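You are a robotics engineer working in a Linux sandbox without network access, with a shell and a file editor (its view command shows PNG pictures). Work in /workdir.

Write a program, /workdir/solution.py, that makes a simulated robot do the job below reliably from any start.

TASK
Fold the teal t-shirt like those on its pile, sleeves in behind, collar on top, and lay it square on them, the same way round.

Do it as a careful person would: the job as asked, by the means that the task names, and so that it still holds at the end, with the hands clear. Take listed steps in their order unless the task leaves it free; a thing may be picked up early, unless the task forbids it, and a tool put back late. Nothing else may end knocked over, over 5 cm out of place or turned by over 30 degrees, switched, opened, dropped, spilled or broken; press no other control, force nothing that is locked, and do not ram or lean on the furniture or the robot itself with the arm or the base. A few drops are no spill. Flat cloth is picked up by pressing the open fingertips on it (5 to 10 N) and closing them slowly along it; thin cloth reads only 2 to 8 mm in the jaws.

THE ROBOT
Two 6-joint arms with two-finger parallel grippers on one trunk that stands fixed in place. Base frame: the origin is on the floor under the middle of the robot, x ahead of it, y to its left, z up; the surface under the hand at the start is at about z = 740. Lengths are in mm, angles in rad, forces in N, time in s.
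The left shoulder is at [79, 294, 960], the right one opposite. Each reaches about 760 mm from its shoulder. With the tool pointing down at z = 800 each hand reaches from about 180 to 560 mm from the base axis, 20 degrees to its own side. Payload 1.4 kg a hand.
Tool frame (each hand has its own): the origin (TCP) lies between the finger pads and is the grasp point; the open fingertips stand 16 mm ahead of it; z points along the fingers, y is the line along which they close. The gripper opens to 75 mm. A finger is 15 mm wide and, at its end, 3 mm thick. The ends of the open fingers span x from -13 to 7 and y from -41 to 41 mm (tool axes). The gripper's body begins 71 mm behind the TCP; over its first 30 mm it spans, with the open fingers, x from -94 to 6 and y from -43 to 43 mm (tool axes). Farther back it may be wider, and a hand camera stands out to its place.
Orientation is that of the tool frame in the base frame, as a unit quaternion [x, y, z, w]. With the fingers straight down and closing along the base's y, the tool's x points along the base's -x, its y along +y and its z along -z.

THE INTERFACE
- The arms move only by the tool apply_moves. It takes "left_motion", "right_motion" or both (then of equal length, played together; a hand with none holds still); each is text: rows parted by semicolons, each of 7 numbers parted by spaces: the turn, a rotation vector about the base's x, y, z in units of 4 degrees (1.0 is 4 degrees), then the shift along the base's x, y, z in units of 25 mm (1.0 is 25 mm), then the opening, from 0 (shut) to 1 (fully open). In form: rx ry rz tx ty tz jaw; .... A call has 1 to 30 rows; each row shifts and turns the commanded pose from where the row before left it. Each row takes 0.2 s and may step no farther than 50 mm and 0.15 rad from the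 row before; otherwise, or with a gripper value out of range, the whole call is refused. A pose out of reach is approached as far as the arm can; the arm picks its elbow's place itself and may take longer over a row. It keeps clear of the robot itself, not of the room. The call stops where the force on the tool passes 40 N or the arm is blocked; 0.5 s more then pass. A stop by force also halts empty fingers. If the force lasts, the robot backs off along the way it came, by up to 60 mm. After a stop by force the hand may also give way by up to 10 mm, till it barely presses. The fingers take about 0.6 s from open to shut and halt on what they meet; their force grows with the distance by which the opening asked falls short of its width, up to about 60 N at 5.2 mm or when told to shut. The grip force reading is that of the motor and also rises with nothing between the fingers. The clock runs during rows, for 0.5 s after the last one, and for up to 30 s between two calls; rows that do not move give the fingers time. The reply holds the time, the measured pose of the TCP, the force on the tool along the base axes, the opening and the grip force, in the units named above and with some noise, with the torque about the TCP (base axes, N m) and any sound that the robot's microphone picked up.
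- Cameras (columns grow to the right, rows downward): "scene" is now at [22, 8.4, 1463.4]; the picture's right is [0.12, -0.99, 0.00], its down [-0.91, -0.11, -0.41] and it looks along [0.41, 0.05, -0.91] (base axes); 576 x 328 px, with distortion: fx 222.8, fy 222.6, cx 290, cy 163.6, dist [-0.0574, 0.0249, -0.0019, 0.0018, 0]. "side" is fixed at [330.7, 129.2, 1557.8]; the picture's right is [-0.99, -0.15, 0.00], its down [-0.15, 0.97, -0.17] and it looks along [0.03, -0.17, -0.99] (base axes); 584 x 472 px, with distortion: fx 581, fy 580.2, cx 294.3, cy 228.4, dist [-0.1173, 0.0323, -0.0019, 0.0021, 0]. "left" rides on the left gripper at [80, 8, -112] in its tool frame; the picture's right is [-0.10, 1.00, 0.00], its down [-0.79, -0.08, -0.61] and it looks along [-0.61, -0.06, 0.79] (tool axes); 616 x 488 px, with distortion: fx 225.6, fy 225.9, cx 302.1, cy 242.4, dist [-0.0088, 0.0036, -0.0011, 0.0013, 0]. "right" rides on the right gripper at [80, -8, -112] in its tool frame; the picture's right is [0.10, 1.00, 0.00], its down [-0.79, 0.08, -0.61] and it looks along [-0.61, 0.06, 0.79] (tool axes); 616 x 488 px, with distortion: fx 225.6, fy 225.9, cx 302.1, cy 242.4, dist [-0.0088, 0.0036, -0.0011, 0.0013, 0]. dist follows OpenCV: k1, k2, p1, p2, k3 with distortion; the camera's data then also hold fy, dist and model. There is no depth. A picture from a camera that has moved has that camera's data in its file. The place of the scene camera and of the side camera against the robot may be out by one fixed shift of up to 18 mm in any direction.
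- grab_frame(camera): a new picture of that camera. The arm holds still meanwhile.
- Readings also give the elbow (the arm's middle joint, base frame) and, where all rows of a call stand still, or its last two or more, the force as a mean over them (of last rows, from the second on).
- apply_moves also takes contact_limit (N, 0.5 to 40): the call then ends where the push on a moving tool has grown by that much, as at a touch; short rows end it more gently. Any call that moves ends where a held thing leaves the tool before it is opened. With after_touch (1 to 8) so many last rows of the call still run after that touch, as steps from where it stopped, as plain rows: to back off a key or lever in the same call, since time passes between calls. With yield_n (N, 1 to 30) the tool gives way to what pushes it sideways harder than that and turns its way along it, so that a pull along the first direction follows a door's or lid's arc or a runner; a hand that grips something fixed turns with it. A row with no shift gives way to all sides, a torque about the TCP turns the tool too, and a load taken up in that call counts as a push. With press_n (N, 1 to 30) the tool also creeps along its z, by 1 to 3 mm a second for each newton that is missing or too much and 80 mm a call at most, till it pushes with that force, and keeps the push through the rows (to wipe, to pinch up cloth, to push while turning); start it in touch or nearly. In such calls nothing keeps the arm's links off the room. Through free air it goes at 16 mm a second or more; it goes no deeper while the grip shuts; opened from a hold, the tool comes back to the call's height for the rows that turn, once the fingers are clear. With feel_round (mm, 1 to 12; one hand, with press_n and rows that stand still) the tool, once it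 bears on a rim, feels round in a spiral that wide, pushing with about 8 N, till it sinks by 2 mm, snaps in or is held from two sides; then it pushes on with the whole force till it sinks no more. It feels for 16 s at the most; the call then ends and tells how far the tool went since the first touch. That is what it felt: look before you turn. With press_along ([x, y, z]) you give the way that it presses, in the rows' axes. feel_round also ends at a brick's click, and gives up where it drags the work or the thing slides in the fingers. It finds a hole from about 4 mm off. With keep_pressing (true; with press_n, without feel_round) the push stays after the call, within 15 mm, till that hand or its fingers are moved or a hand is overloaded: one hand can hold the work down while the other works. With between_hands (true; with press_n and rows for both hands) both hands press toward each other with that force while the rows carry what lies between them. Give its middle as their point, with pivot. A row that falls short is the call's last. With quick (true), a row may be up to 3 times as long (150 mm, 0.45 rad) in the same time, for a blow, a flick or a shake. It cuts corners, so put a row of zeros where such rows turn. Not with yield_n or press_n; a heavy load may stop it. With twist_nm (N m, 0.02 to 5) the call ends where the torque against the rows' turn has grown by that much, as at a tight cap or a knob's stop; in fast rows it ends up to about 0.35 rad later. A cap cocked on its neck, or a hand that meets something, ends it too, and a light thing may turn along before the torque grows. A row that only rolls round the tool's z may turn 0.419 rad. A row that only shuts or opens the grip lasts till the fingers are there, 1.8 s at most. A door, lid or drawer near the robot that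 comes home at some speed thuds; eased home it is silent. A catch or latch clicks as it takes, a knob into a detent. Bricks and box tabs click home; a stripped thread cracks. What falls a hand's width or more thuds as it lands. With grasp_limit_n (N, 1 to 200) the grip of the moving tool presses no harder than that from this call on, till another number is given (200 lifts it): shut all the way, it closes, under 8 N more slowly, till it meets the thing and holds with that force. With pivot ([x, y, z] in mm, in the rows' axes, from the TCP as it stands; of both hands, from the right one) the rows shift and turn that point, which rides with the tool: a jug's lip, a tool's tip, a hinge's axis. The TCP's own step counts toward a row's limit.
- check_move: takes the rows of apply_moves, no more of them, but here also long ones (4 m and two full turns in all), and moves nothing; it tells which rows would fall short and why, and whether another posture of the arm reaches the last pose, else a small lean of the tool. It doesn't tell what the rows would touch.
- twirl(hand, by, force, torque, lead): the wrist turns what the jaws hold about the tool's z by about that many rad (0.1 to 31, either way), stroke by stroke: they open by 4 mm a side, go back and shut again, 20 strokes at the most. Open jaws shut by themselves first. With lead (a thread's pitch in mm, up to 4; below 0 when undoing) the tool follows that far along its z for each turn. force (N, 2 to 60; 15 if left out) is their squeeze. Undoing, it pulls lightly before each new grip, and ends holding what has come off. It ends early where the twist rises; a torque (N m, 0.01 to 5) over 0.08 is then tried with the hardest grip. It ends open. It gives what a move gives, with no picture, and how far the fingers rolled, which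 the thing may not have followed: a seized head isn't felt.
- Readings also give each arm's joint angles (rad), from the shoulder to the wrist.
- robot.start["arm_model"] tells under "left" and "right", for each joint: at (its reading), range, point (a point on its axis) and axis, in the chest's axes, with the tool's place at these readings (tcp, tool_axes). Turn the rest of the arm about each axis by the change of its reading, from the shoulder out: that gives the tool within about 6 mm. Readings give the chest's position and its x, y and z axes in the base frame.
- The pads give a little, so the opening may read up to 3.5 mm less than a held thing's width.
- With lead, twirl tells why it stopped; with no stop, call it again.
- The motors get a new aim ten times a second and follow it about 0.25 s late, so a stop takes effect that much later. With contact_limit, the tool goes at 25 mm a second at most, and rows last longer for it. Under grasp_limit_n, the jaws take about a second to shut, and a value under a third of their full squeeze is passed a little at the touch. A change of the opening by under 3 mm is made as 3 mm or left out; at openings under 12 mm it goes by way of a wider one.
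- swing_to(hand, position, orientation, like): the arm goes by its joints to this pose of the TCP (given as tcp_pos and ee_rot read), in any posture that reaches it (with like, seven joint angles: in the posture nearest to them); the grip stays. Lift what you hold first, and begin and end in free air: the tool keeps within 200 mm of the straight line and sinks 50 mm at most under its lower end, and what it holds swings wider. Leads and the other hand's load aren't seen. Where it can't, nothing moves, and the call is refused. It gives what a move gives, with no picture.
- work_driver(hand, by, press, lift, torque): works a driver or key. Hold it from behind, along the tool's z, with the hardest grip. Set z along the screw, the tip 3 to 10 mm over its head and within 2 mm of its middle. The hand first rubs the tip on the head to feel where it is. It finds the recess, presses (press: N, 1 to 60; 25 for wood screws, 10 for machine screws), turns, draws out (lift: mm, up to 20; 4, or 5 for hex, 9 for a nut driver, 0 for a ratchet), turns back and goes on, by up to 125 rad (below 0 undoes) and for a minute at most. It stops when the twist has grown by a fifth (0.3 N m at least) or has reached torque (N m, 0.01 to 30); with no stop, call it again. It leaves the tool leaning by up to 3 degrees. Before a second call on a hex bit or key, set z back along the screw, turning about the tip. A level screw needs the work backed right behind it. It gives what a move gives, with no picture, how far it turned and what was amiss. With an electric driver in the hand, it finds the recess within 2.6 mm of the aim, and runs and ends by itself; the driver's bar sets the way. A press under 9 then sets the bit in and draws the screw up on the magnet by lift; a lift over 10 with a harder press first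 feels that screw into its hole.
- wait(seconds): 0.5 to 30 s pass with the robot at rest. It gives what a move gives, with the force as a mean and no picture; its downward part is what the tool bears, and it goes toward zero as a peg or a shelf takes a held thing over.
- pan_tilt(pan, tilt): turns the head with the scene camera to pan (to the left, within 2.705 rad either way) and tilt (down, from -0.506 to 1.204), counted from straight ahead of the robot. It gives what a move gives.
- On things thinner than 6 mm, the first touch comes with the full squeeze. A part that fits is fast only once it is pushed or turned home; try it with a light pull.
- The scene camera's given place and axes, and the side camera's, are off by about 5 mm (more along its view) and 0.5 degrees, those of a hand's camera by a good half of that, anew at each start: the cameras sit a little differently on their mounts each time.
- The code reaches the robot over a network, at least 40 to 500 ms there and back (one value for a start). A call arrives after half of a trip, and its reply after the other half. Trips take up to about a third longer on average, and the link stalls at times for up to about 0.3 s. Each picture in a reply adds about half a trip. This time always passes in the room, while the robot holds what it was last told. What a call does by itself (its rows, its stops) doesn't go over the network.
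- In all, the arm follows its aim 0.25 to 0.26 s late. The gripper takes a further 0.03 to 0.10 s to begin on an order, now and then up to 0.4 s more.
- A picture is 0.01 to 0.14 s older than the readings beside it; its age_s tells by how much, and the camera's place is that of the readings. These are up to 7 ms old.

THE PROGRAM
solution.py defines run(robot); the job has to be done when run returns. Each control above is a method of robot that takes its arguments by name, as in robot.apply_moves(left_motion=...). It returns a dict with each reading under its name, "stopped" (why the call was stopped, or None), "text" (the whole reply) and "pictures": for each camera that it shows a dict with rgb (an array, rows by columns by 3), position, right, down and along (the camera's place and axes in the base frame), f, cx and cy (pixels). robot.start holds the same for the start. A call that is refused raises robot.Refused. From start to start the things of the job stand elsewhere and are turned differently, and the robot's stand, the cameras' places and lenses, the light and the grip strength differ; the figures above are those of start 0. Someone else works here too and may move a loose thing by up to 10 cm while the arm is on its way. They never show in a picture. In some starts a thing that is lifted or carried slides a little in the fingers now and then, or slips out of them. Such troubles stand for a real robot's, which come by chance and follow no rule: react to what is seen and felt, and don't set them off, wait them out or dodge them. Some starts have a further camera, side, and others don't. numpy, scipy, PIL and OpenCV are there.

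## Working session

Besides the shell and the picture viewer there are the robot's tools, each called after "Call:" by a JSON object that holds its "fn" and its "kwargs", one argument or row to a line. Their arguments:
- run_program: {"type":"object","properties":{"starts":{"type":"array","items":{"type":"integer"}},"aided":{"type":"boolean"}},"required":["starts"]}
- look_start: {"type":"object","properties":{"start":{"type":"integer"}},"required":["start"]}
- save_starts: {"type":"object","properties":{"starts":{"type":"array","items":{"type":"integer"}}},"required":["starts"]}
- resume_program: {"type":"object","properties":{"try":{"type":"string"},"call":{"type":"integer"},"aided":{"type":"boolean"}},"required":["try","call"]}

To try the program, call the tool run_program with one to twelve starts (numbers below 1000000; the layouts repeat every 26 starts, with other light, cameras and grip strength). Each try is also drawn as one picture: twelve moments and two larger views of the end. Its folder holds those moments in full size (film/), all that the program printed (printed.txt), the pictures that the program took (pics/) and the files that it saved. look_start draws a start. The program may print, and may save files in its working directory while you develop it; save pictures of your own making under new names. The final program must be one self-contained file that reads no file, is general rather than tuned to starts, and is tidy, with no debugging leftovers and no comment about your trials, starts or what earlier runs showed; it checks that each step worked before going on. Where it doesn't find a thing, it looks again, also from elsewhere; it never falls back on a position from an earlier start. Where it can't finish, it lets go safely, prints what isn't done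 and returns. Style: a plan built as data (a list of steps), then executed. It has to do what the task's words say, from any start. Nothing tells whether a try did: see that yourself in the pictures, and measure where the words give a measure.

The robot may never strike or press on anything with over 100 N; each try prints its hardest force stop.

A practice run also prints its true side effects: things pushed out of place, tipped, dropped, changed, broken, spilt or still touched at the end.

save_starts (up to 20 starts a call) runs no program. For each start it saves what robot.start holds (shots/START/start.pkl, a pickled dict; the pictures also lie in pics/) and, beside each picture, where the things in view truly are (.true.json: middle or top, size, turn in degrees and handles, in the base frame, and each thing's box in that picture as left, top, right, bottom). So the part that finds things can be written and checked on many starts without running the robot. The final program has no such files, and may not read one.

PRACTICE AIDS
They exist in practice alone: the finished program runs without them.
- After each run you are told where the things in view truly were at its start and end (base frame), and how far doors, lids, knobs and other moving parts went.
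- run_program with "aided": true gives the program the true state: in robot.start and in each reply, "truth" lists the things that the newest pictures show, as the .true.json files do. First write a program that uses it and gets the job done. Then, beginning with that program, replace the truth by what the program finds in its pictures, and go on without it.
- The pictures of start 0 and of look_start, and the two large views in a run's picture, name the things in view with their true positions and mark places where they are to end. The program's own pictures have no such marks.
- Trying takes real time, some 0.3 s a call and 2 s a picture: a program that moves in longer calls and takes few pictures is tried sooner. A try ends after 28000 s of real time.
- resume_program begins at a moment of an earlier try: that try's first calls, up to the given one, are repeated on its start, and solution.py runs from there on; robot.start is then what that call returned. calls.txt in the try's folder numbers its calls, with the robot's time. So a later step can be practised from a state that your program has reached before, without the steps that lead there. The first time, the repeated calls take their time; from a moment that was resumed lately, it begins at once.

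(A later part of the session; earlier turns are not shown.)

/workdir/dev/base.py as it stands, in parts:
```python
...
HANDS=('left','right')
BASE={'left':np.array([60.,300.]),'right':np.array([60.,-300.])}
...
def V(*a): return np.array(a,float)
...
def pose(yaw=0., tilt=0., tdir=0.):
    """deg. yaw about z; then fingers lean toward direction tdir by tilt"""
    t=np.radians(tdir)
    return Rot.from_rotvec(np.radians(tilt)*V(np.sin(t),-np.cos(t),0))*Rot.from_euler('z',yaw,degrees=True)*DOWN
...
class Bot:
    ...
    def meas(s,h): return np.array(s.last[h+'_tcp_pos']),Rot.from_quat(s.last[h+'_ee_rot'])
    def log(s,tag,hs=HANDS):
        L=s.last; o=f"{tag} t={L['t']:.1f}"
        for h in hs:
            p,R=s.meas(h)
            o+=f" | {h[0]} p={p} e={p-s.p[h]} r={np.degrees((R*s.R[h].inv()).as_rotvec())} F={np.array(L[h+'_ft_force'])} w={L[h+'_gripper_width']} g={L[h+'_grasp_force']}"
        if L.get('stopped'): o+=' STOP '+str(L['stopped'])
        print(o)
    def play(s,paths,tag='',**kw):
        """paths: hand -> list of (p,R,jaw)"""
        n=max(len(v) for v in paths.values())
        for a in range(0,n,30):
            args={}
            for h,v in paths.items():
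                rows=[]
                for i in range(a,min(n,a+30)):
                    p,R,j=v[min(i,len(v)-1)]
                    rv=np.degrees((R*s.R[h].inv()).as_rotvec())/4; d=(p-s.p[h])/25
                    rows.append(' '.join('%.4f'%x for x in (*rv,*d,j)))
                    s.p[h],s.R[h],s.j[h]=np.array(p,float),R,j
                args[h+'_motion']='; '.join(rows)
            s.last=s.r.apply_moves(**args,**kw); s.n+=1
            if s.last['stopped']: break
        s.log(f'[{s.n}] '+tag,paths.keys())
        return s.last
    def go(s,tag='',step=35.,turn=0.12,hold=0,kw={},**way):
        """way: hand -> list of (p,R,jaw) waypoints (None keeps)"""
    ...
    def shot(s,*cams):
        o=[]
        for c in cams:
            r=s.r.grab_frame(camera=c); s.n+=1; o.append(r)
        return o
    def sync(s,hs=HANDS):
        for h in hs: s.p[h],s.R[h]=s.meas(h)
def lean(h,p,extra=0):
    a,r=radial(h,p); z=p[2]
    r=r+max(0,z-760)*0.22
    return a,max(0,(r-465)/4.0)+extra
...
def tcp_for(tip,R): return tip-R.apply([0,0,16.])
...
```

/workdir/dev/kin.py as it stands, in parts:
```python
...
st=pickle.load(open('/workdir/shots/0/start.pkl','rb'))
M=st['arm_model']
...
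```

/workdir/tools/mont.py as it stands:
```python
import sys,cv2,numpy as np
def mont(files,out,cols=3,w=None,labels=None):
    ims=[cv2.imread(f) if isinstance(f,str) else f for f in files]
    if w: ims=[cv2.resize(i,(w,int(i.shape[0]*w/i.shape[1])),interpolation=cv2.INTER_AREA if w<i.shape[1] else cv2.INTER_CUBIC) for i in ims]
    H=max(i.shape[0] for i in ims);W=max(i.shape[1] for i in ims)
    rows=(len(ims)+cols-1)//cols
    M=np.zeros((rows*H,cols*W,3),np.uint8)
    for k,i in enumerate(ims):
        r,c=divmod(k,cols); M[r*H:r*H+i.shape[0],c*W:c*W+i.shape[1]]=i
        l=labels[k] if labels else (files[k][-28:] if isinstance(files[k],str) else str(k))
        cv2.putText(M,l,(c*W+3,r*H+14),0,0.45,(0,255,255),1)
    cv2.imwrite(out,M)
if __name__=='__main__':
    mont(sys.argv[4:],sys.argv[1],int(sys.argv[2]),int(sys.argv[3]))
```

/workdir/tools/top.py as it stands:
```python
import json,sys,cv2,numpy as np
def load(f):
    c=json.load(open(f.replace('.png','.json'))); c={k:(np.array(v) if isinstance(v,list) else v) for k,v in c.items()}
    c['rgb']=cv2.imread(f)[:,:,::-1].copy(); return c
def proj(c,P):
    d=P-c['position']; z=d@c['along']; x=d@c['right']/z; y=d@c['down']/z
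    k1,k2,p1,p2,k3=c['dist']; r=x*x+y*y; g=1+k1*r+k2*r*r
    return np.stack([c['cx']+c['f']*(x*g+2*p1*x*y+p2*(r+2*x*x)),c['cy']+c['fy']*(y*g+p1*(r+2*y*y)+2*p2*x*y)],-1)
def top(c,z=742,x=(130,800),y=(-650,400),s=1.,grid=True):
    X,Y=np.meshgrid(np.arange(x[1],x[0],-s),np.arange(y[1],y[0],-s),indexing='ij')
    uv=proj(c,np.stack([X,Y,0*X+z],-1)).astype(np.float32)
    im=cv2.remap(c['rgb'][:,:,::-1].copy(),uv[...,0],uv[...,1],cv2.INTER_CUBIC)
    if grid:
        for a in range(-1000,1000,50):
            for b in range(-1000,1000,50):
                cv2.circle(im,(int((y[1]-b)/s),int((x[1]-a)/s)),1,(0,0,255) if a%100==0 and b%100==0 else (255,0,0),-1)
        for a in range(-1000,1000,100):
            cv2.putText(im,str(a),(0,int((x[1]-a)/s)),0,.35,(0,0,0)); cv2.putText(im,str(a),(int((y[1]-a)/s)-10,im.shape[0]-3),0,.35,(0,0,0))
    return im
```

Call:
{"fn": "run_program", "kwargs": {
  "starts": [0],
  "aided": true
}}

```text
start 0: the program ran to its end; ended at 47 s after 33 calls; force stops 0; side effects: none; picture: runs/005_start0/film.png
truly, at the start (base frame, mm): teal t-shirt middle [473.0, 32.0, 742.0], its own corners (two of the hem, then the upper outer ends) [[245.0, -138.0, 742.0], [239.0, 195.0, 742.0], [583.0, 287.0, 743.0], [592.0, -218.0, 743.0]], the middle of its top edge [676.0, 36.0, 742.0], 100% lying open
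truly, at the end (base frame, mm): teal t-shirt middle [476.0, 112.0, 752.0], its own corners (two of the hem, then the upper outer ends) [[280.0, 7.0, 753.0], [255.0, 213.0, 742.0], [616.0, 202.0, 741.0], [601.0, 65.0, 765.0]], the middle of its top edge [659.0, 40.0, 742.0], 47% lying open; folded teal t-shirt middle [546.0, -397.0, 771.0], turned -121.0 degrees; folded teal t-shirt middle [554.0, -395.0, 750.0], turned -124.0 degrees
 745.0], [268.0, 204.0, 742.0]], 'top_z': 773.0, 'own_corners': [[244.0, -129.0, 742.0], [268.0, 204.0, 742.0], [607.0, 178.0, 742.0], [592.0, -218.0, 742.0]], 'lies_open': 0.94, 'neck': [678.0, 30.0, 742.0]}
wall 118.32741498947144
[17] pre t=25.9 | r p=[ 562.9 -102.4  905.4] e=[ 1.4 81.6 15.1] r=[9.2 1.7 0.5] F=[ 1.8  0.7 -0.3] w=44.0 g=0.1 | l p=[269.8  71.4 851. ] e=[  4.1 174.5 -45. ] r=[ 0.5 -2.4 -0.1] F=[-1.9  0.3  0.5] w=44.0 g=0.1
[18] over t=27.6 | r p=[ 560.9 -124.9  779.2] e=[-1.  81.6 15.9] r=[9.2 1.6 0.2] F=[-0.4 -0.8  1.1] w=44.0 g=0.0 | l p=[270.2  49.7 757.9] e=[  4.1 175.3 -11.1] r=[ 0.5 -1.5 -0.4] F=[ 0.9  4.6 28.1] w=43.7 g=0.0
[19] press t=29.9 | r p=[ 568.  -123.   768.6] e=[ 6.1 83.5  5.3] r=[ 9.6 -0.4  0.8] F=[-1.2 -0.1  5.4] w=44.0 g=0.1 | l p=[271.3  49.2 759.6] e=[  5.2 174.8  -9.4] r=[ 0.4 -1.9 -0.4] F=[0.4 2.5 7.4] w=44.0 g=0.1
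[20] close t=32.9 | r p=[ 573.5 -103.9  765.4] e=[12.  82.1  2.1] r=[ 9.4 -1.9  0.1] F=[-2.4 -2.1  9.8] w=2.0 g=59.8 | l p=[274.5  58.6 758.9] e=[  8.7 163.7 -10.1] r=[-2.3 -2.7  0.7] F=[ 0.5 -1.7  7.1] w=3.9 g=14.9

[23] arc t=36.2 | r p=[557.   26.  860.3] e=[ -2.3  82.  -13.4] r=[8.9 2.  0.8] F=[-2.2 -2.2  0.3] w=2.0 g=60.0 | l p=[271.3 112.5 809.1] e=[  6.3 173.6  -1.5] r=[ 0.3 -2.6  0.3] F=[ 0.8 -1.6  0.5] w=3.9 g=14.8
[25] arc t=38.9 | r p=[560.3 149.5 795.2] e=[ 3.3 77.5 23.9] r=[9.8 1.  0.7] F=[-2.8 -2.1  2.3] w=2.0 g=60.2 | l p=[272.  156.1 781.6] e=[  7.7 175.2   4.6] r=[ 0.7 -2.9  0.3] F=[ 0.7  0.2 -0.1] w=3.9 g=14.9
[29] open t=41.1 | r p=[556.2 146.  787.2] e=[-0.8 74.  15.9] r=[8.7 1.9 0.7] F=[0.7 1.9 0.1] w=37.8 g=0.1 | l p=[271.8 156.3 780.8] e=[  7.5 175.4   3.8] r=[ 0.8 -2.7  0.3] F=[-1.  -0.5 -0.9] w=38.1 g=0.1
[30] up t=42.0 | r p=[553.5 149.6 792.1] e=[ -3.1  52.6 -99.2] r=[8.6 2.1 0.9] F=[ 1.7  1.6 -1.3] w=37.8 g=0.0 | l p=[271.8 168.7 794.8] e=[   8.   162.8 -102.2] r=[ 0.7 -2.4  0.4] F=[ 0.5 -0.7 -0.4] w=38.1 g=0.1
[31] park t=46.0 | l p=[257.1 493.8 847.8] e=[   7.1  163.8 -102.2] r=[ 0.7 -2.7  0.5] F=[-0.9 -0.8  0.1] w=44.0 g=0.1 | r p=[ 246.5 -276.5  858.4] e=[ -3.5  53.5 -91.6] r=[ 6.1  1.4 -6.4] F=[ 1.4 -0.2 -0.2] w=44.0 g=0.1
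{'name': 'teal t-shirt', 'centre': [476.0, 112.0, 752.0], 'corners': [[255.0, 213.0, 742.0], [281.0, 4.0, 742.0], [650.0, 12.0, 743.0], [610.0, 212.0, 742.0]], 'top_z': 786.0, 'own_corners': [[280.0, 7.0, 753.0], [255.0, 213.0, 742.0], [616.0, 202.0, 741.0], [601.0, 65.0, 765.0]], 'lies_open': 0.47, 'neck': [659.0, 40.0, 742.0]}
wall 236.34659957885742
```

```bash
cd /workdir; R=runs/005_start0; head -c 4500 $R/printed.txt | grep -v -e ^left_ -e ^right_ -e ^chest; python3 tools/mont.py view/a.png 4 400 $(ls $R/pics/*.png | tail -n +5)
```

```text
[1] pre t=3.7 | l p=[555.  250.6 894.6] e=[-0.7 -1.4  2.4] r=[ 0.   0.1 -0. ] F=[ 0.2 -0.4  0.2] w=44.8 g=0.0 | r p=[254.  159.7 895.5] e=[-0.4 -1.   1.3] r=[ 0.5 -0.  -0.1] F=[-1.6 -3.6 -1. ] w=45.1 g=0.1
[2] over t=5.3 | l p=[555.5 273.7 790.1] e=[ 0.1 -0.8 24.9] r=[0.1 0.1 0. ] F=[-0.4 -0.2  0.3] w=44.8 g=0.0 | r p=[254.3 183.7 810.2] e=[ 0.3  0.5 43. ] r=[ 0.5  0.5 -0.2] F=[3.2 1.9 5.3] w=45.1 g=0.1
[3] press t=7.6 | l p=[554.8 273.2 764.6] e=[-0.6 -1.3 -0.6] r=[0.2 0.1 0.2] F=[ 0.2 -0.4 -0.1] w=44.8 g=0.0 | r p=[253.8 184.  809.3] e=[-0.2  0.8 42.1] r=[ 0.6  0.8 -0. ] F=[2.2 0.  5.8] w=45.1 g=0.1
[4] close t=10.5 | l p=[564.8 254.2 753.4] e=[  9.1   0.2 -11.8] r=[ 0.4 -2.4  0.4] F=[-1.3 -0.1  6.9] w=0.0 g=46.2 | r p=[254.6 181.1 809.9] e=[ 0.3 18.4 42.7] r=[ 5.5  1.1 -1.8] F=[0.4 4.1 7.2] w=0.0 g=42.1
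t: 10.5
left joints allow a turn about the tool's z of: [2.094, -1.92]
right joints allow a turn about the tool's z of: [0.873, -1.745]
head pan, tilt: [-0.099, 1.1]
[7] arc t=12.0 | l p=[567.9 253.9 755.9] e=[   9.9  129.9 -119.7] r=[ 0.5 -3.4  0.5] F=[-0.4  0.5  0.2] w=0.0 g=46.2 | r p=[254.2 184.5 811. ] e=[-0.9 65.8  2.2] r=[ 6.5  1.4 -2.1] F=[-0.7 -1.1 -0.4] w=0.0 g=42.2 STOP stopped in row 1 (right hand): the arm was blocked (hand on the robot's body); the commanded pose is now the measured one
[9] arc t=14.0 | l p=[587.  176.7 749.9] e=[ 26.8 180.7 -23.3] r=[ 1.5 -8.4  2. ] F=[-3.5  1.7 11.8] w=0.0 g=46.3 | r p=[254.1 171.3 809.4] e=[-1.7 94.6 34.2] r=[ 8.7  1.7 -2.8] F=[0.4 4.7 5.2] w=0.0 g=41.9
[13] open t=16.9 | l p=[589.7 174.9 751.7] e=[ 29.5 178.9 -21.5] r=[ 1.2 -8.9  2.3] F=[-1.9  2.9  7.8] w=37.8 g=0.0 | r p=[253.2 173.1 809.7] e=[-2.6 96.4 34.5] r=[ 9.5  2.  -3.1] F=[0.2 1.8 1.9] w=38.1 g=0.0
[14] up t=18.6 | l p=[567.  148.2 849.3] e=[  6.4 177.1 -43.9] r=[ 0.4 -2.4  0.5] F=[ 2.4 -1.3 -0.3] w=38.1 g=0.1 | r p=[254.1 133.5 908.5] e=[-2.2 81.7 13.3] r=[ 8.7  1.8 -2.5] F=[ 0.   0.1 -1.7] w=38.1 g=0.1
[15] park t=22.2 | l p=[256.7 504.5 905.4] e=[  6.7 174.5 -44.6] r=[ 0.6 -2.6  0.3] F=[1.2 1.5 0.1] w=44.0 g=0.0 | r p=[ 248.2 -248.5  964.1] e=[-1.8 81.5 14.1] r=[ 6.5  1.5 -6.5] F=[-1.1  0.4 -0.9] w=44.0 g=0.2
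{'name': 'teal t-shirt', 'centre': [480.0, 21.0, 744.0], 'corners': [[244.0, -129.0, 742.0], [592.0, -218.0, 742.0], [666.0, 119.0, 745.0], [268.0, 204.0, 742.0]], 'top_z': 773.0, 'own_corners': [[244.0, -129.0, 742.0], [268.0, 204.0, 742.0], [607.0, 178.0, 742.0], [592.0, -218.0, 742.0]], 'lies_open': 0.94, 'neck': [678.0, 30.0, 742.0]}
wall 118.32741498947144
[17] pre t=25.9 | r p=[ 562.9 -102.4  905.4] e=[ 1.4 81.6 15.1] r=[9.2 1.7 0.5] F=[ 1.8  0.7 -0.3] w=44.0 g=0.1 | l p=[269.8  71.4 851. ] e=[  4.1 174.5 -45. ] r=[ 0.5 -2.4 -0.1] F=[-1.9  0.3  0.5] w=44.0 g=0.1
[18] over t=27.6 | r p=[ 560.9 -124.9  779.2] e=[-1.  81.6 15.9] r=[9.2 1.6 0.2] F=[-0.4 -0.8  1.1] w=44.0 g=0.0 | l p=[270.2  49.7 757.9] e=[  4.1 175.3 -11.1] r=[ 0.5 -1.5 -0.4] F=[ 0.9  4.6 28.1] w=43.7 g=0.0
[19] press t=29.9 | r p=[ 568.  -123.   768.6] e=[ 6.1 83.5  5.3] r=[ 9.6 -0.4  0.8] F=[-1.2 -0.1  5.4] w=44.0 g=0.1 | l p=[271.3  49.2 759.6] e=[  5.2 174.8  -9.4] r=[ 0.4 -1.9 -0.4] F=[0.4 2.5 7.4] w=44.0 g=0.1
[20] close t=32.9 | r p=[ 573.5 -103.9  765.4] e=[12.  82.1  2.1] r=[ 9.4 -1.9  0.1] F=[-2.4 -2.1  9.8] w=2.0 g=59.8 | l p=[274.5  58.6 758.9] e=[  8.7 163.7 -10.1] r=[-2.3 -2.7  0.7] F=[ 0.5 -1.7  7.1] w=3.9 g=14.9

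[23] arc t=36.2 | r p=[557.   26.  860.3] e=[ -2.3  82.  -13.4] r=[8.9 2.  0.8] F=[-2.2 -2.2  0.3] w=2.0 g=60.0 | l p=[271.3 112.5 809.1] e=[  6.3 173.6  -1.5] r=[ 0.3 -2.6  0.3] F=[ 0.8 -1.6  0.5] w=3.9 g=14.8
[25] arc t=38.9 | r p=[560.3 149.5 795.2] e=[ 3.3 77.5 23.9] r=[9.8 1.  0.7] F=[-2.8 -2.1  2.3] w=2.0 g=60.2 | l p=[272.  156.1 781.6] e=[  
```

View /workdir/view/a.png

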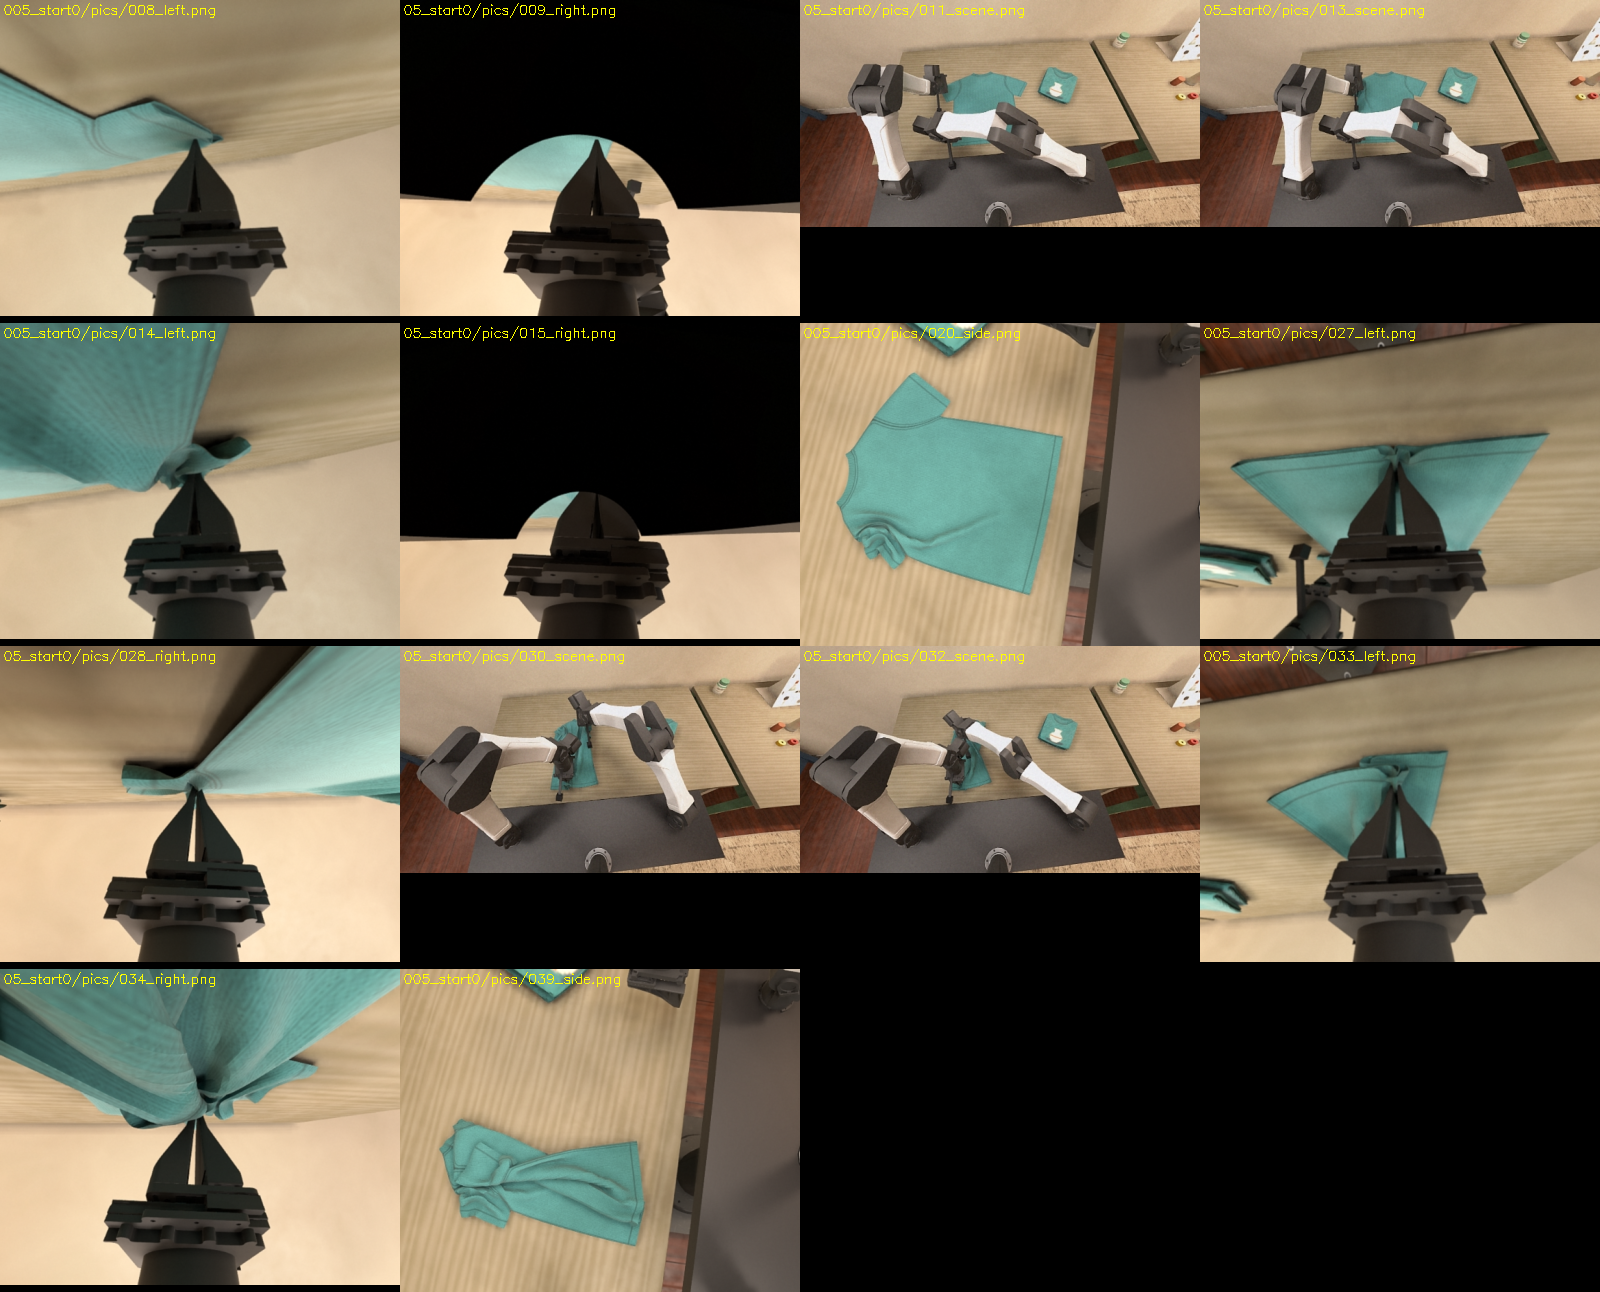

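```bash
cd /workdir; python3 - <<'E'
import sys; sys.path.insert(0,'tools')
from top import *
from mont import mont
c=load('runs/004_start0/pics/004_side.png');d=load('runs/004_start0/pics/000_scene.png');e=load('runs/004_start0/pics/000_right.png')
ims=[];lab=[]
for z in (860,880,900):
    ims+=[top(k,z=z,x=(-150,300),y=(-500,500),s=2) for k in (c,d,e)]; lab+=[str(z)]*3
mont(ims,'view/a.png',3,labels=lab)
a=cv2.imread('runs/004_start0/pics/000_side.png')[0:200,230:584]
b=cv2.imread('runs/005_start0/pics/030_scene.png')[50:250,160:400]
mont([cv2.resize(a,None,fx=2,fy=2),cv2.resize(b,None,fx=2,fy=2)],'view/b.png',2)
E
```

```text
(no output)
```

View /workdir/view/a.png

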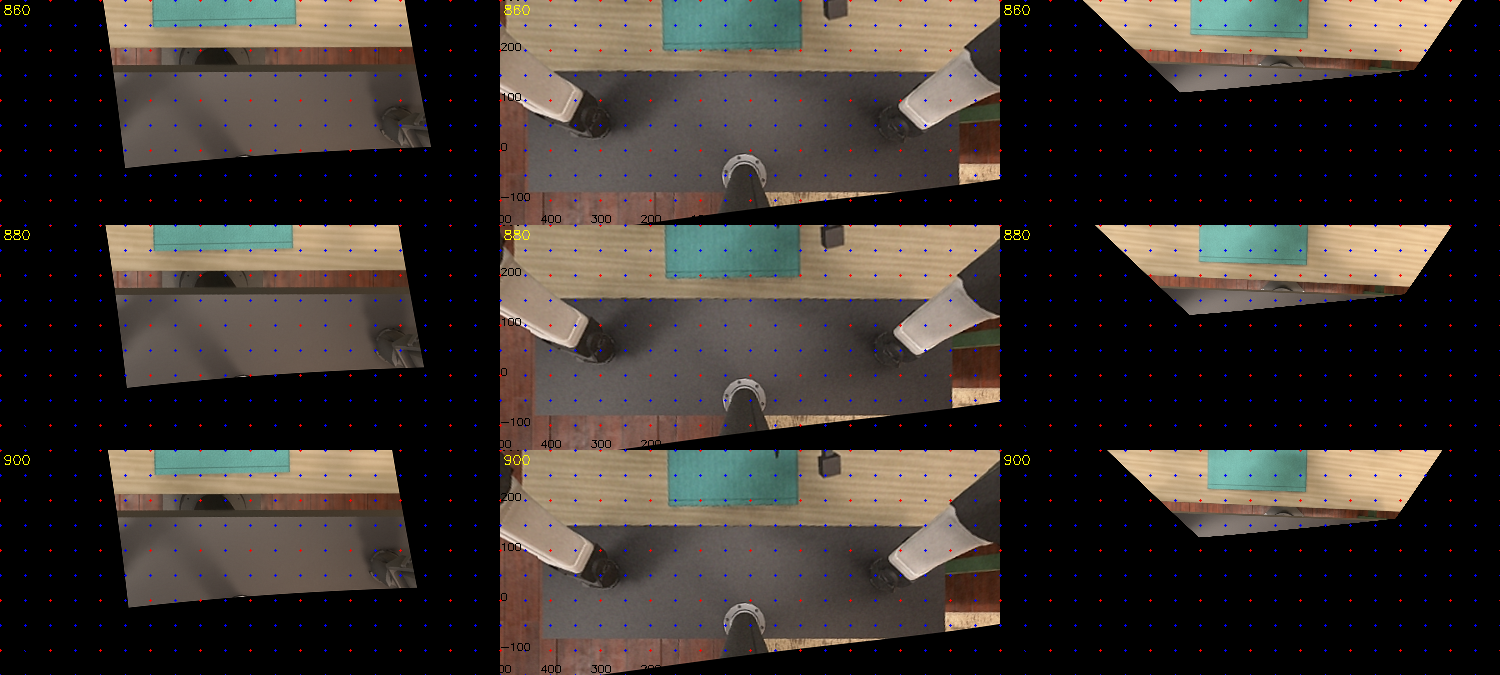

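View /workdir/view/b.png

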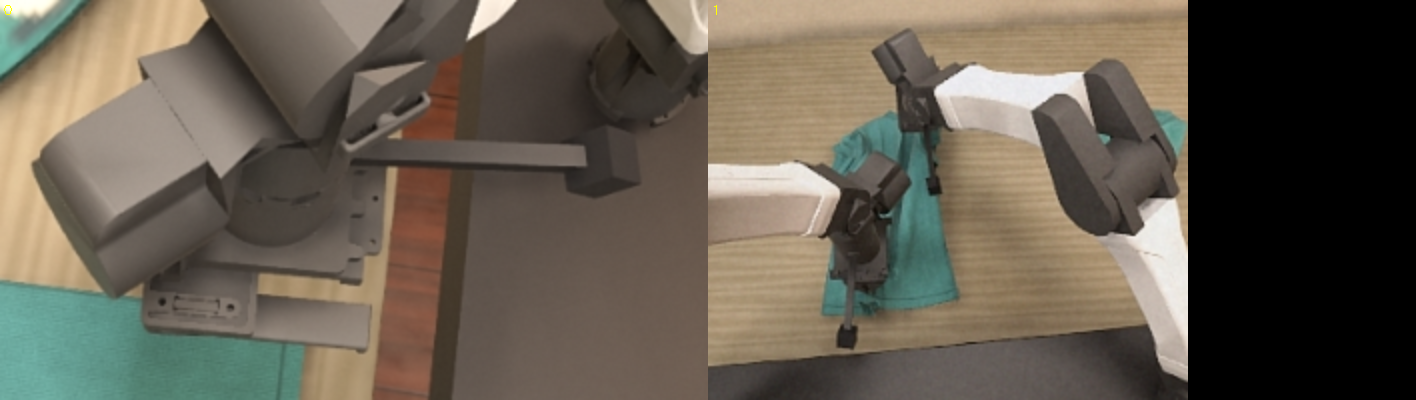

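```bash
cd /workdir; cat > dev/arm.py <<'E'

UPPER,FORE,WRIST=264.,252.3,74.
def arm(h,p,M):
    """p: tcp (3,), M rotation matrix. -> (margin mm, spheres (n,4), q)"""
    C=p-M@V(43.6,0,166.5)
    d=C[:2]-BASE[h]; r=np.hypot(*d); e=V(d[0]/r,d[1]/r,0); n=V(-e[1],e[0],0); Z=V(0,0,1)
    zt=M[:,2]; phi=np.arctan2(zt@e,-zt[2])
    dn=np.sin(phi)*e-np.cos(phi)*Z; a5=np.cos(phi)*e+np.sin(phi)*Z
    J4=C-WRIST*dn; S=V(*BASE[h],960)+20*e
    a,b=(J4-S)@e,J4[2]-960; L=np.hypot(a,b); Lc=min(L,UPPER+FORE-1e-3)
    e1=np.arctan2(b,a)+np.arccos(np.clip((UPPER**2+Lc**2-FORE**2)/(2*UPPER*Lc),-1,1))
    E=S+UPPER*(np.cos(e1)*e+np.sin(e1)*Z); e2=np.arctan2(J4[2]-E[2],(J4-E)@e)
    q2=np.pi/2-e1; q3=1.811-e2-q2; q4=np.pi-phi-q2-q3
    q6=np.arctan2(M[:,1]@a5,-M[:,0]@a5)
    margin=min(UPPER+FORE-L,200*(1.536-abs(q4)),200*(2.06-abs(q6)),200*(3.05-q3),200*(1.5-abs(np.arcsin(np.clip(zt@n,-1,1)))))
    sp=[(*(S+(E-S)*f),45) for f in (0,.25,.5,.75)]+[(*E,58)]+[(*(E+(J4-E)*f),42) for f in (.25,.5,.75)]+[(*J4,42),(*(C+50*a5),42),(*C,40)]
    sp+=[(*(p+M@V(*c)),r) for c,r in (((-44,0,-125),36),((-44,25,-88),34),((-44,-25,-88),34),((-25,0,-45),28),((-5,0,-8),14),((85,0,-120),22),((35,0,-140),12))]
    return margin,np.array(sp),(q2,q3,q4,q6)
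def plate_gap(sp):
    sp=sp[2:]
    d=np.maximum(np.maximum(V(-100,-430,840)-sp[:,:3],sp[:,:3]-V(162,430,895)),0)
    return (np.linalg.norm(d,axis=1)-sp[:,3]).min()
def arms_gap(a,b):
    return (np.linalg.norm(a[:,None,:3]-b[None,:,:3],axis=2)-a[:,None,3]-b[None,:,3]).min()
def floor_gap(sp,z=740):
    k=np.r_[0:14,16:18]
    return (sp[k,2]-sp[k,3]).min()-z
E
cd dev; cat base.py arm.py > lib.py; python3 - <<'E'
from lib import *
import kin
for h in HANDS:
    p=np.array(kin.st[h+'_tcp_pos']);R=Rot.from_quat(kin.st[h+'_ee_rot'])
    print(np.round(arm(h,p,R.as_matrix())[2],3).tolist(),kin.st[h+'_joint angles'])
def t(h,x,y,z,*a):
    R=pose(*a); m,sp,q=arm(h,tcp_for(V(x,y,z),R),R.as_matrix()); print(h,(x,y,z),a,'margin %.0f plate %.0f floor %.0f'%(m,plate_gap(sp),floor_gap(sp)),np.degrees(q)); return sp
t('right',254,184,793,1,13,1)
for a in ((0,0,0),(0,15,180),(0,25,180),(20,10,200),(30,0,0),(30,10,30),(45,10,45),(45,20,45)):
    t('right',264,183,741,*a)
a=t('right',264,183,741,30,0,0); b=t('left',566,270,741,0,10,0); print(arms_gap(a,b))
a=t('right',264,80,760,30,0,0); b=t('left',570,0,760,0,35,0); print(arms_gap(a,b))
b=t('left',570,0,760,-15,30,-30); print(arms_gap(a,b))
for x in (240,270,300):
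  for tl in (0,10,20): t('left',x,100,741,0,tl,180)
E
```

```text
[0.252, 1.528, 1.359, -0.295] [0.297, 0.255, 0.0, 1.524, 1.361, 1.578, 0.295]
[0.196, 1.531, 1.412, 0.718] [0.719, 0.195, 0.0, 1.532, 1.41, 1.566, 0.717]
right (254, 184, 793) (1, 13, 1) margin 12 plate -11 floor 130 [67.1 38.6 69.2 66.5]
right (264, 183, 741) (0, 0, 0) margin -8 plate -5 floor 71 [85.8 14.  80.2 62.9]
right (264, 183, 741) (0, 15, 180) margin -39 plate 25 floor 56 [87.9 14.  86.  57.8]
right (264, 183, 741) (0, 25, 180) margin -62 plate 20 floor 43 [89.9 14.  90.6 53.8]
right (264, 183, 741) (20, 10, 200) margin -52 plate 24 floor 62 [87.2 14.  86.3 41.2]
right (264, 183, 741) (30, 0, 0) margin -25 plate 6 floor 71 [85.9 14.  80.1 34.4]
right (264, 183, 741) (30, 10, 30) margin 12 plate -13 floor 77 [73.4 38.2 60.4 36. ]
right (264, 183, 741) (45, 10, 45) margin 12 plate 4 floor 77 [73.3 38.3 59.1 21.4]
right (264, 183, 741) (45, 20, 45) margin 54 plate -9 floor 78 [59.6 66.5 35.3 21.8]
right (264, 183, 741) (30, 0, 0) margin -25 plate 6 floor 71 [85.9 14.  80.1 34.4]
left (566, 270, 741) (0, 10, 0) margin 29 plate 79 floor 77 [66.2 52.5 51.3 -3.3]
7.426890884739635
right (264, 80, 760) (30, 0, 0) margin 64 plate 6 floor 90 [54.7 71.4 53.9 29. ]
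left (570, 0, 760) (0, 35, 0) margin 38 plate 79 floor 61 [ 63.7  58.3  28.  -29.1]
-34.134321875706064
left (570, 0, 760) (-15, 30, -30) margin 34 plate 79 floor 75 [ 64.3  55.9  29.8 -14.4]
-15.510058288515808
left (240, 100, 741) (0, 0, 180) margin 165 plate -22 floor 71 [ 27.5 127.5  25.  -41.8]
left (240, 100, 741) (0, 10, 180) margin 186 plate -4 floor 62 [ 34.5 118.6  34.8 -37.7]
left (240, 100, 741) (0, 20, 180) margin 150 plate 23 floor 50 [ 42.4 109.   45.1 -33.6]
left (270, 100, 741) (0, 0, 180) margin 187 plate 1 floor 71 [ 30.9 121.3  27.8 -38.3]
left (270, 100, 741) (0, 10, 180) margin 173 plate 26 floor 62 [ 38.1 111.6  38.5 -34.7]
left (270, 100, 741) (0, 20, 180) margin 134 plate 53 floor 50 [ 46.3 101.1  49.7 -31. ]
left (300, 100, 741) (0, 0, 180) margin 187 plate 31 floor 71 [ 34.6 114.6  30.8 -35.2]
left (300, 100, 741) (0, 10, 180) margin 152 plate 56 floor 62 [ 42.1 103.9  42.5 -32. ]
left (300, 100, 741) (0, 20, 180) margin 117 plate 83 floor 50 [ 50.6  92.3  54.5 -28.7]
```

```bash
cd /workdir/dev; python3 - <<'E'
s=open('base.py').read()
s=s[:s.index('def lean(')]
s=s.replace("if s.last['stopped']: break","if s.last['stopped']:\n                s.log('STOPPED'); s.sync(); break")
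open('base.py','w').write(s)
E
cat > prim.py <<'E'

def tcp_for(tip,R): return tip-R.apply([0,0,16.])
def tip_of(p,R): return p+R.apply([0,0,16.])
TZ=741.
def slack(h,tip,R):
    m,sp,_=arm(h,tcp_for(tip,R),R.as_matrix()); return min(m-20,plate_gap(sp)-12,floor_gap(sp)-15)
def level_pose(h,tips,yaw,want=0):
    best=max(range(-40,52,2),key=lambda t:min(0,*[slack(h,q,pose(yaw,t,yaw)) for q in tips])*10-abs(t-want))
    return pose(yaw,best,yaw)
def free_pose(h,tip,yaw,want):
    c=[pose(yaw+dy,t,d) for dy in (0,) for t in range(0,60,5) for d in range(0,360,15)]
    return max(c,key=lambda R:min(0,slack(h,tip,R))*10-np.degrees((R*want.inv()).magnitude()))
def W_(tip,R,j): return (tcp_for(np.asarray(tip,float),R),R,j)
def pinch(b,g,w=40.,press=7,z=TZ):
    """g: hand -> (xy of inner finger, unit dir to the outer finger, R)"""
    b.go('over',step=45,turn=.14,**{h:[W_(V(*(p+d*w/2),z+70),R,w/75),W_(V(*(p+d*w/2),z+25),R,w/75),W_(V(*(p+d*w/2),z+7),R,w/75)] for h,(p,d,R) in g.items()})
    for k in range(3):
        b.play({h:[(b.p[h],b.R[h],w/75)]*4 for h in g},'press',press_n=press,press_along=[0,0,-1])
        if all(b.last[h+'_ft_force'][2]>3 for h in g): break
    n=7
    b.play({h:[(b.p[h]-V(*d,0)*(w/2-2)*min(i,n)/n,b.R[h],w/75*(1-min(i,n)/n)) for i in range(1,n+3)] for h,(p,d,R) in g.items()},'close',press_n=press,press_along=[0,0,-1])
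    for h in g: b.p[h][2]=b.meas(h)[0][2]-1.5
def arc(A,B,R0,R1,n,k=0.8,base=18):
    d=np.linalg.norm((B-A)[:2])/2; rv=(R1*R0.inv()).as_rotvec(); out=[]
    for i in range(1,n+1):
        t=np.pi*i/n; f=(1-np.cos(t))/2
        q=A+(B-A)*f; q[2]=A[2]+(B[2]-A[2])*min(1,t/1.2)+k*d*np.sin(t)
        out.append(W_(q,Rot.from_rotvec(rv*(i/n))*R0,0))
    return out
class Frame:
    def __init__(s,O,yaw):
        s.O=V(*O); s.yaw=yaw; a=np.radians(yaw); s.U=V(np.cos(a),np.sin(a)); s.W=V(-s.U[1],s.U[0])
    def __call__(s,u,v,z=None):
        p=s.O+u*s.U+v*s.W
        return p if z is None else V(*p,z)
def truth_frame(rep):
    t=[t for t in rep['truth'] if t['name']=='teal t-shirt'][0]; oc=np.array(t['own_corners']); O=(oc[0]+oc[1])[:2]/2; d=np.array(t['neck'])[:2]-O
    return Frame(O,np.degrees(np.arctan2(d[1],d[0])))
def say_truth(rep):
    for t in rep.get('truth',[]):
        if t['name']=='teal t-shirt': print('   truth',{k:v for k,v in t.items() if k not in('name',)})
def park(b,hs=HANDS):
    b.go('park',step=48,turn=.145,**{h:[(V(260,(380 if h=='left' else -380),960),pose(25 if h=='left' else -25),40/75)] for h in hs})
E
cat > e3.py <<'E'
def fold1(b,S,h,sg,u,v,u2,v2,k=0.8):
    A=S(u,sg*v,TZ); B=S(u2,sg*v2,TZ+20)
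    R0=level_pose(h,[A,A+V(0,0,60)],S.yaw); R1=free_pose(h,B,S.yaw,pose(S.yaw,25,S.yaw+sg*90))
    pinch(b,{h:(A[:2],sg*S.W,R0)})
    b.play({h:arc(A,B,R0,R1,14,k)},'arc')
    b.shot(h)
    b.play({h:[(b.p[h],b.R[h],.5)]},'open')
    b.go('up',**{h:[(b.p[h]+V(*(-sg*S.W*15),25),None,None),(b.p[h]+V(*(-sg*S.W*15),90),None,None)]})
    park(b,[h]); say_truth(b.shot('side')[0])
def run(robot):
    t0=time.time(); print('start',t0)
    b=Bot(robot); S=truth_frame(robot.start)
    f=robot.start['pictures']['scene']['f']; print(f)
    if abs(f-222.8)<.2:
        fold1(b,S,'left',1,320,215,320,-35)
        fold1(b,S,'left',1,45,125,25,55)
    elif abs(f-208.5)<.2:
        fold1(b,S,'left',1,265,178,265,2)
        fold1(b,S,'right',-1,200,134,200,46)
    else:
        fold1(b,S,'left',1,25,134,35,46)
        fold1(b,S,'left',1,320,215,320,-35)
    print('wall',time.time()-t0)
E
cat base.py arm.py prim.py > lib.py; cat lib.py e3.py > ../solution.py
```

```text
(no output)
```

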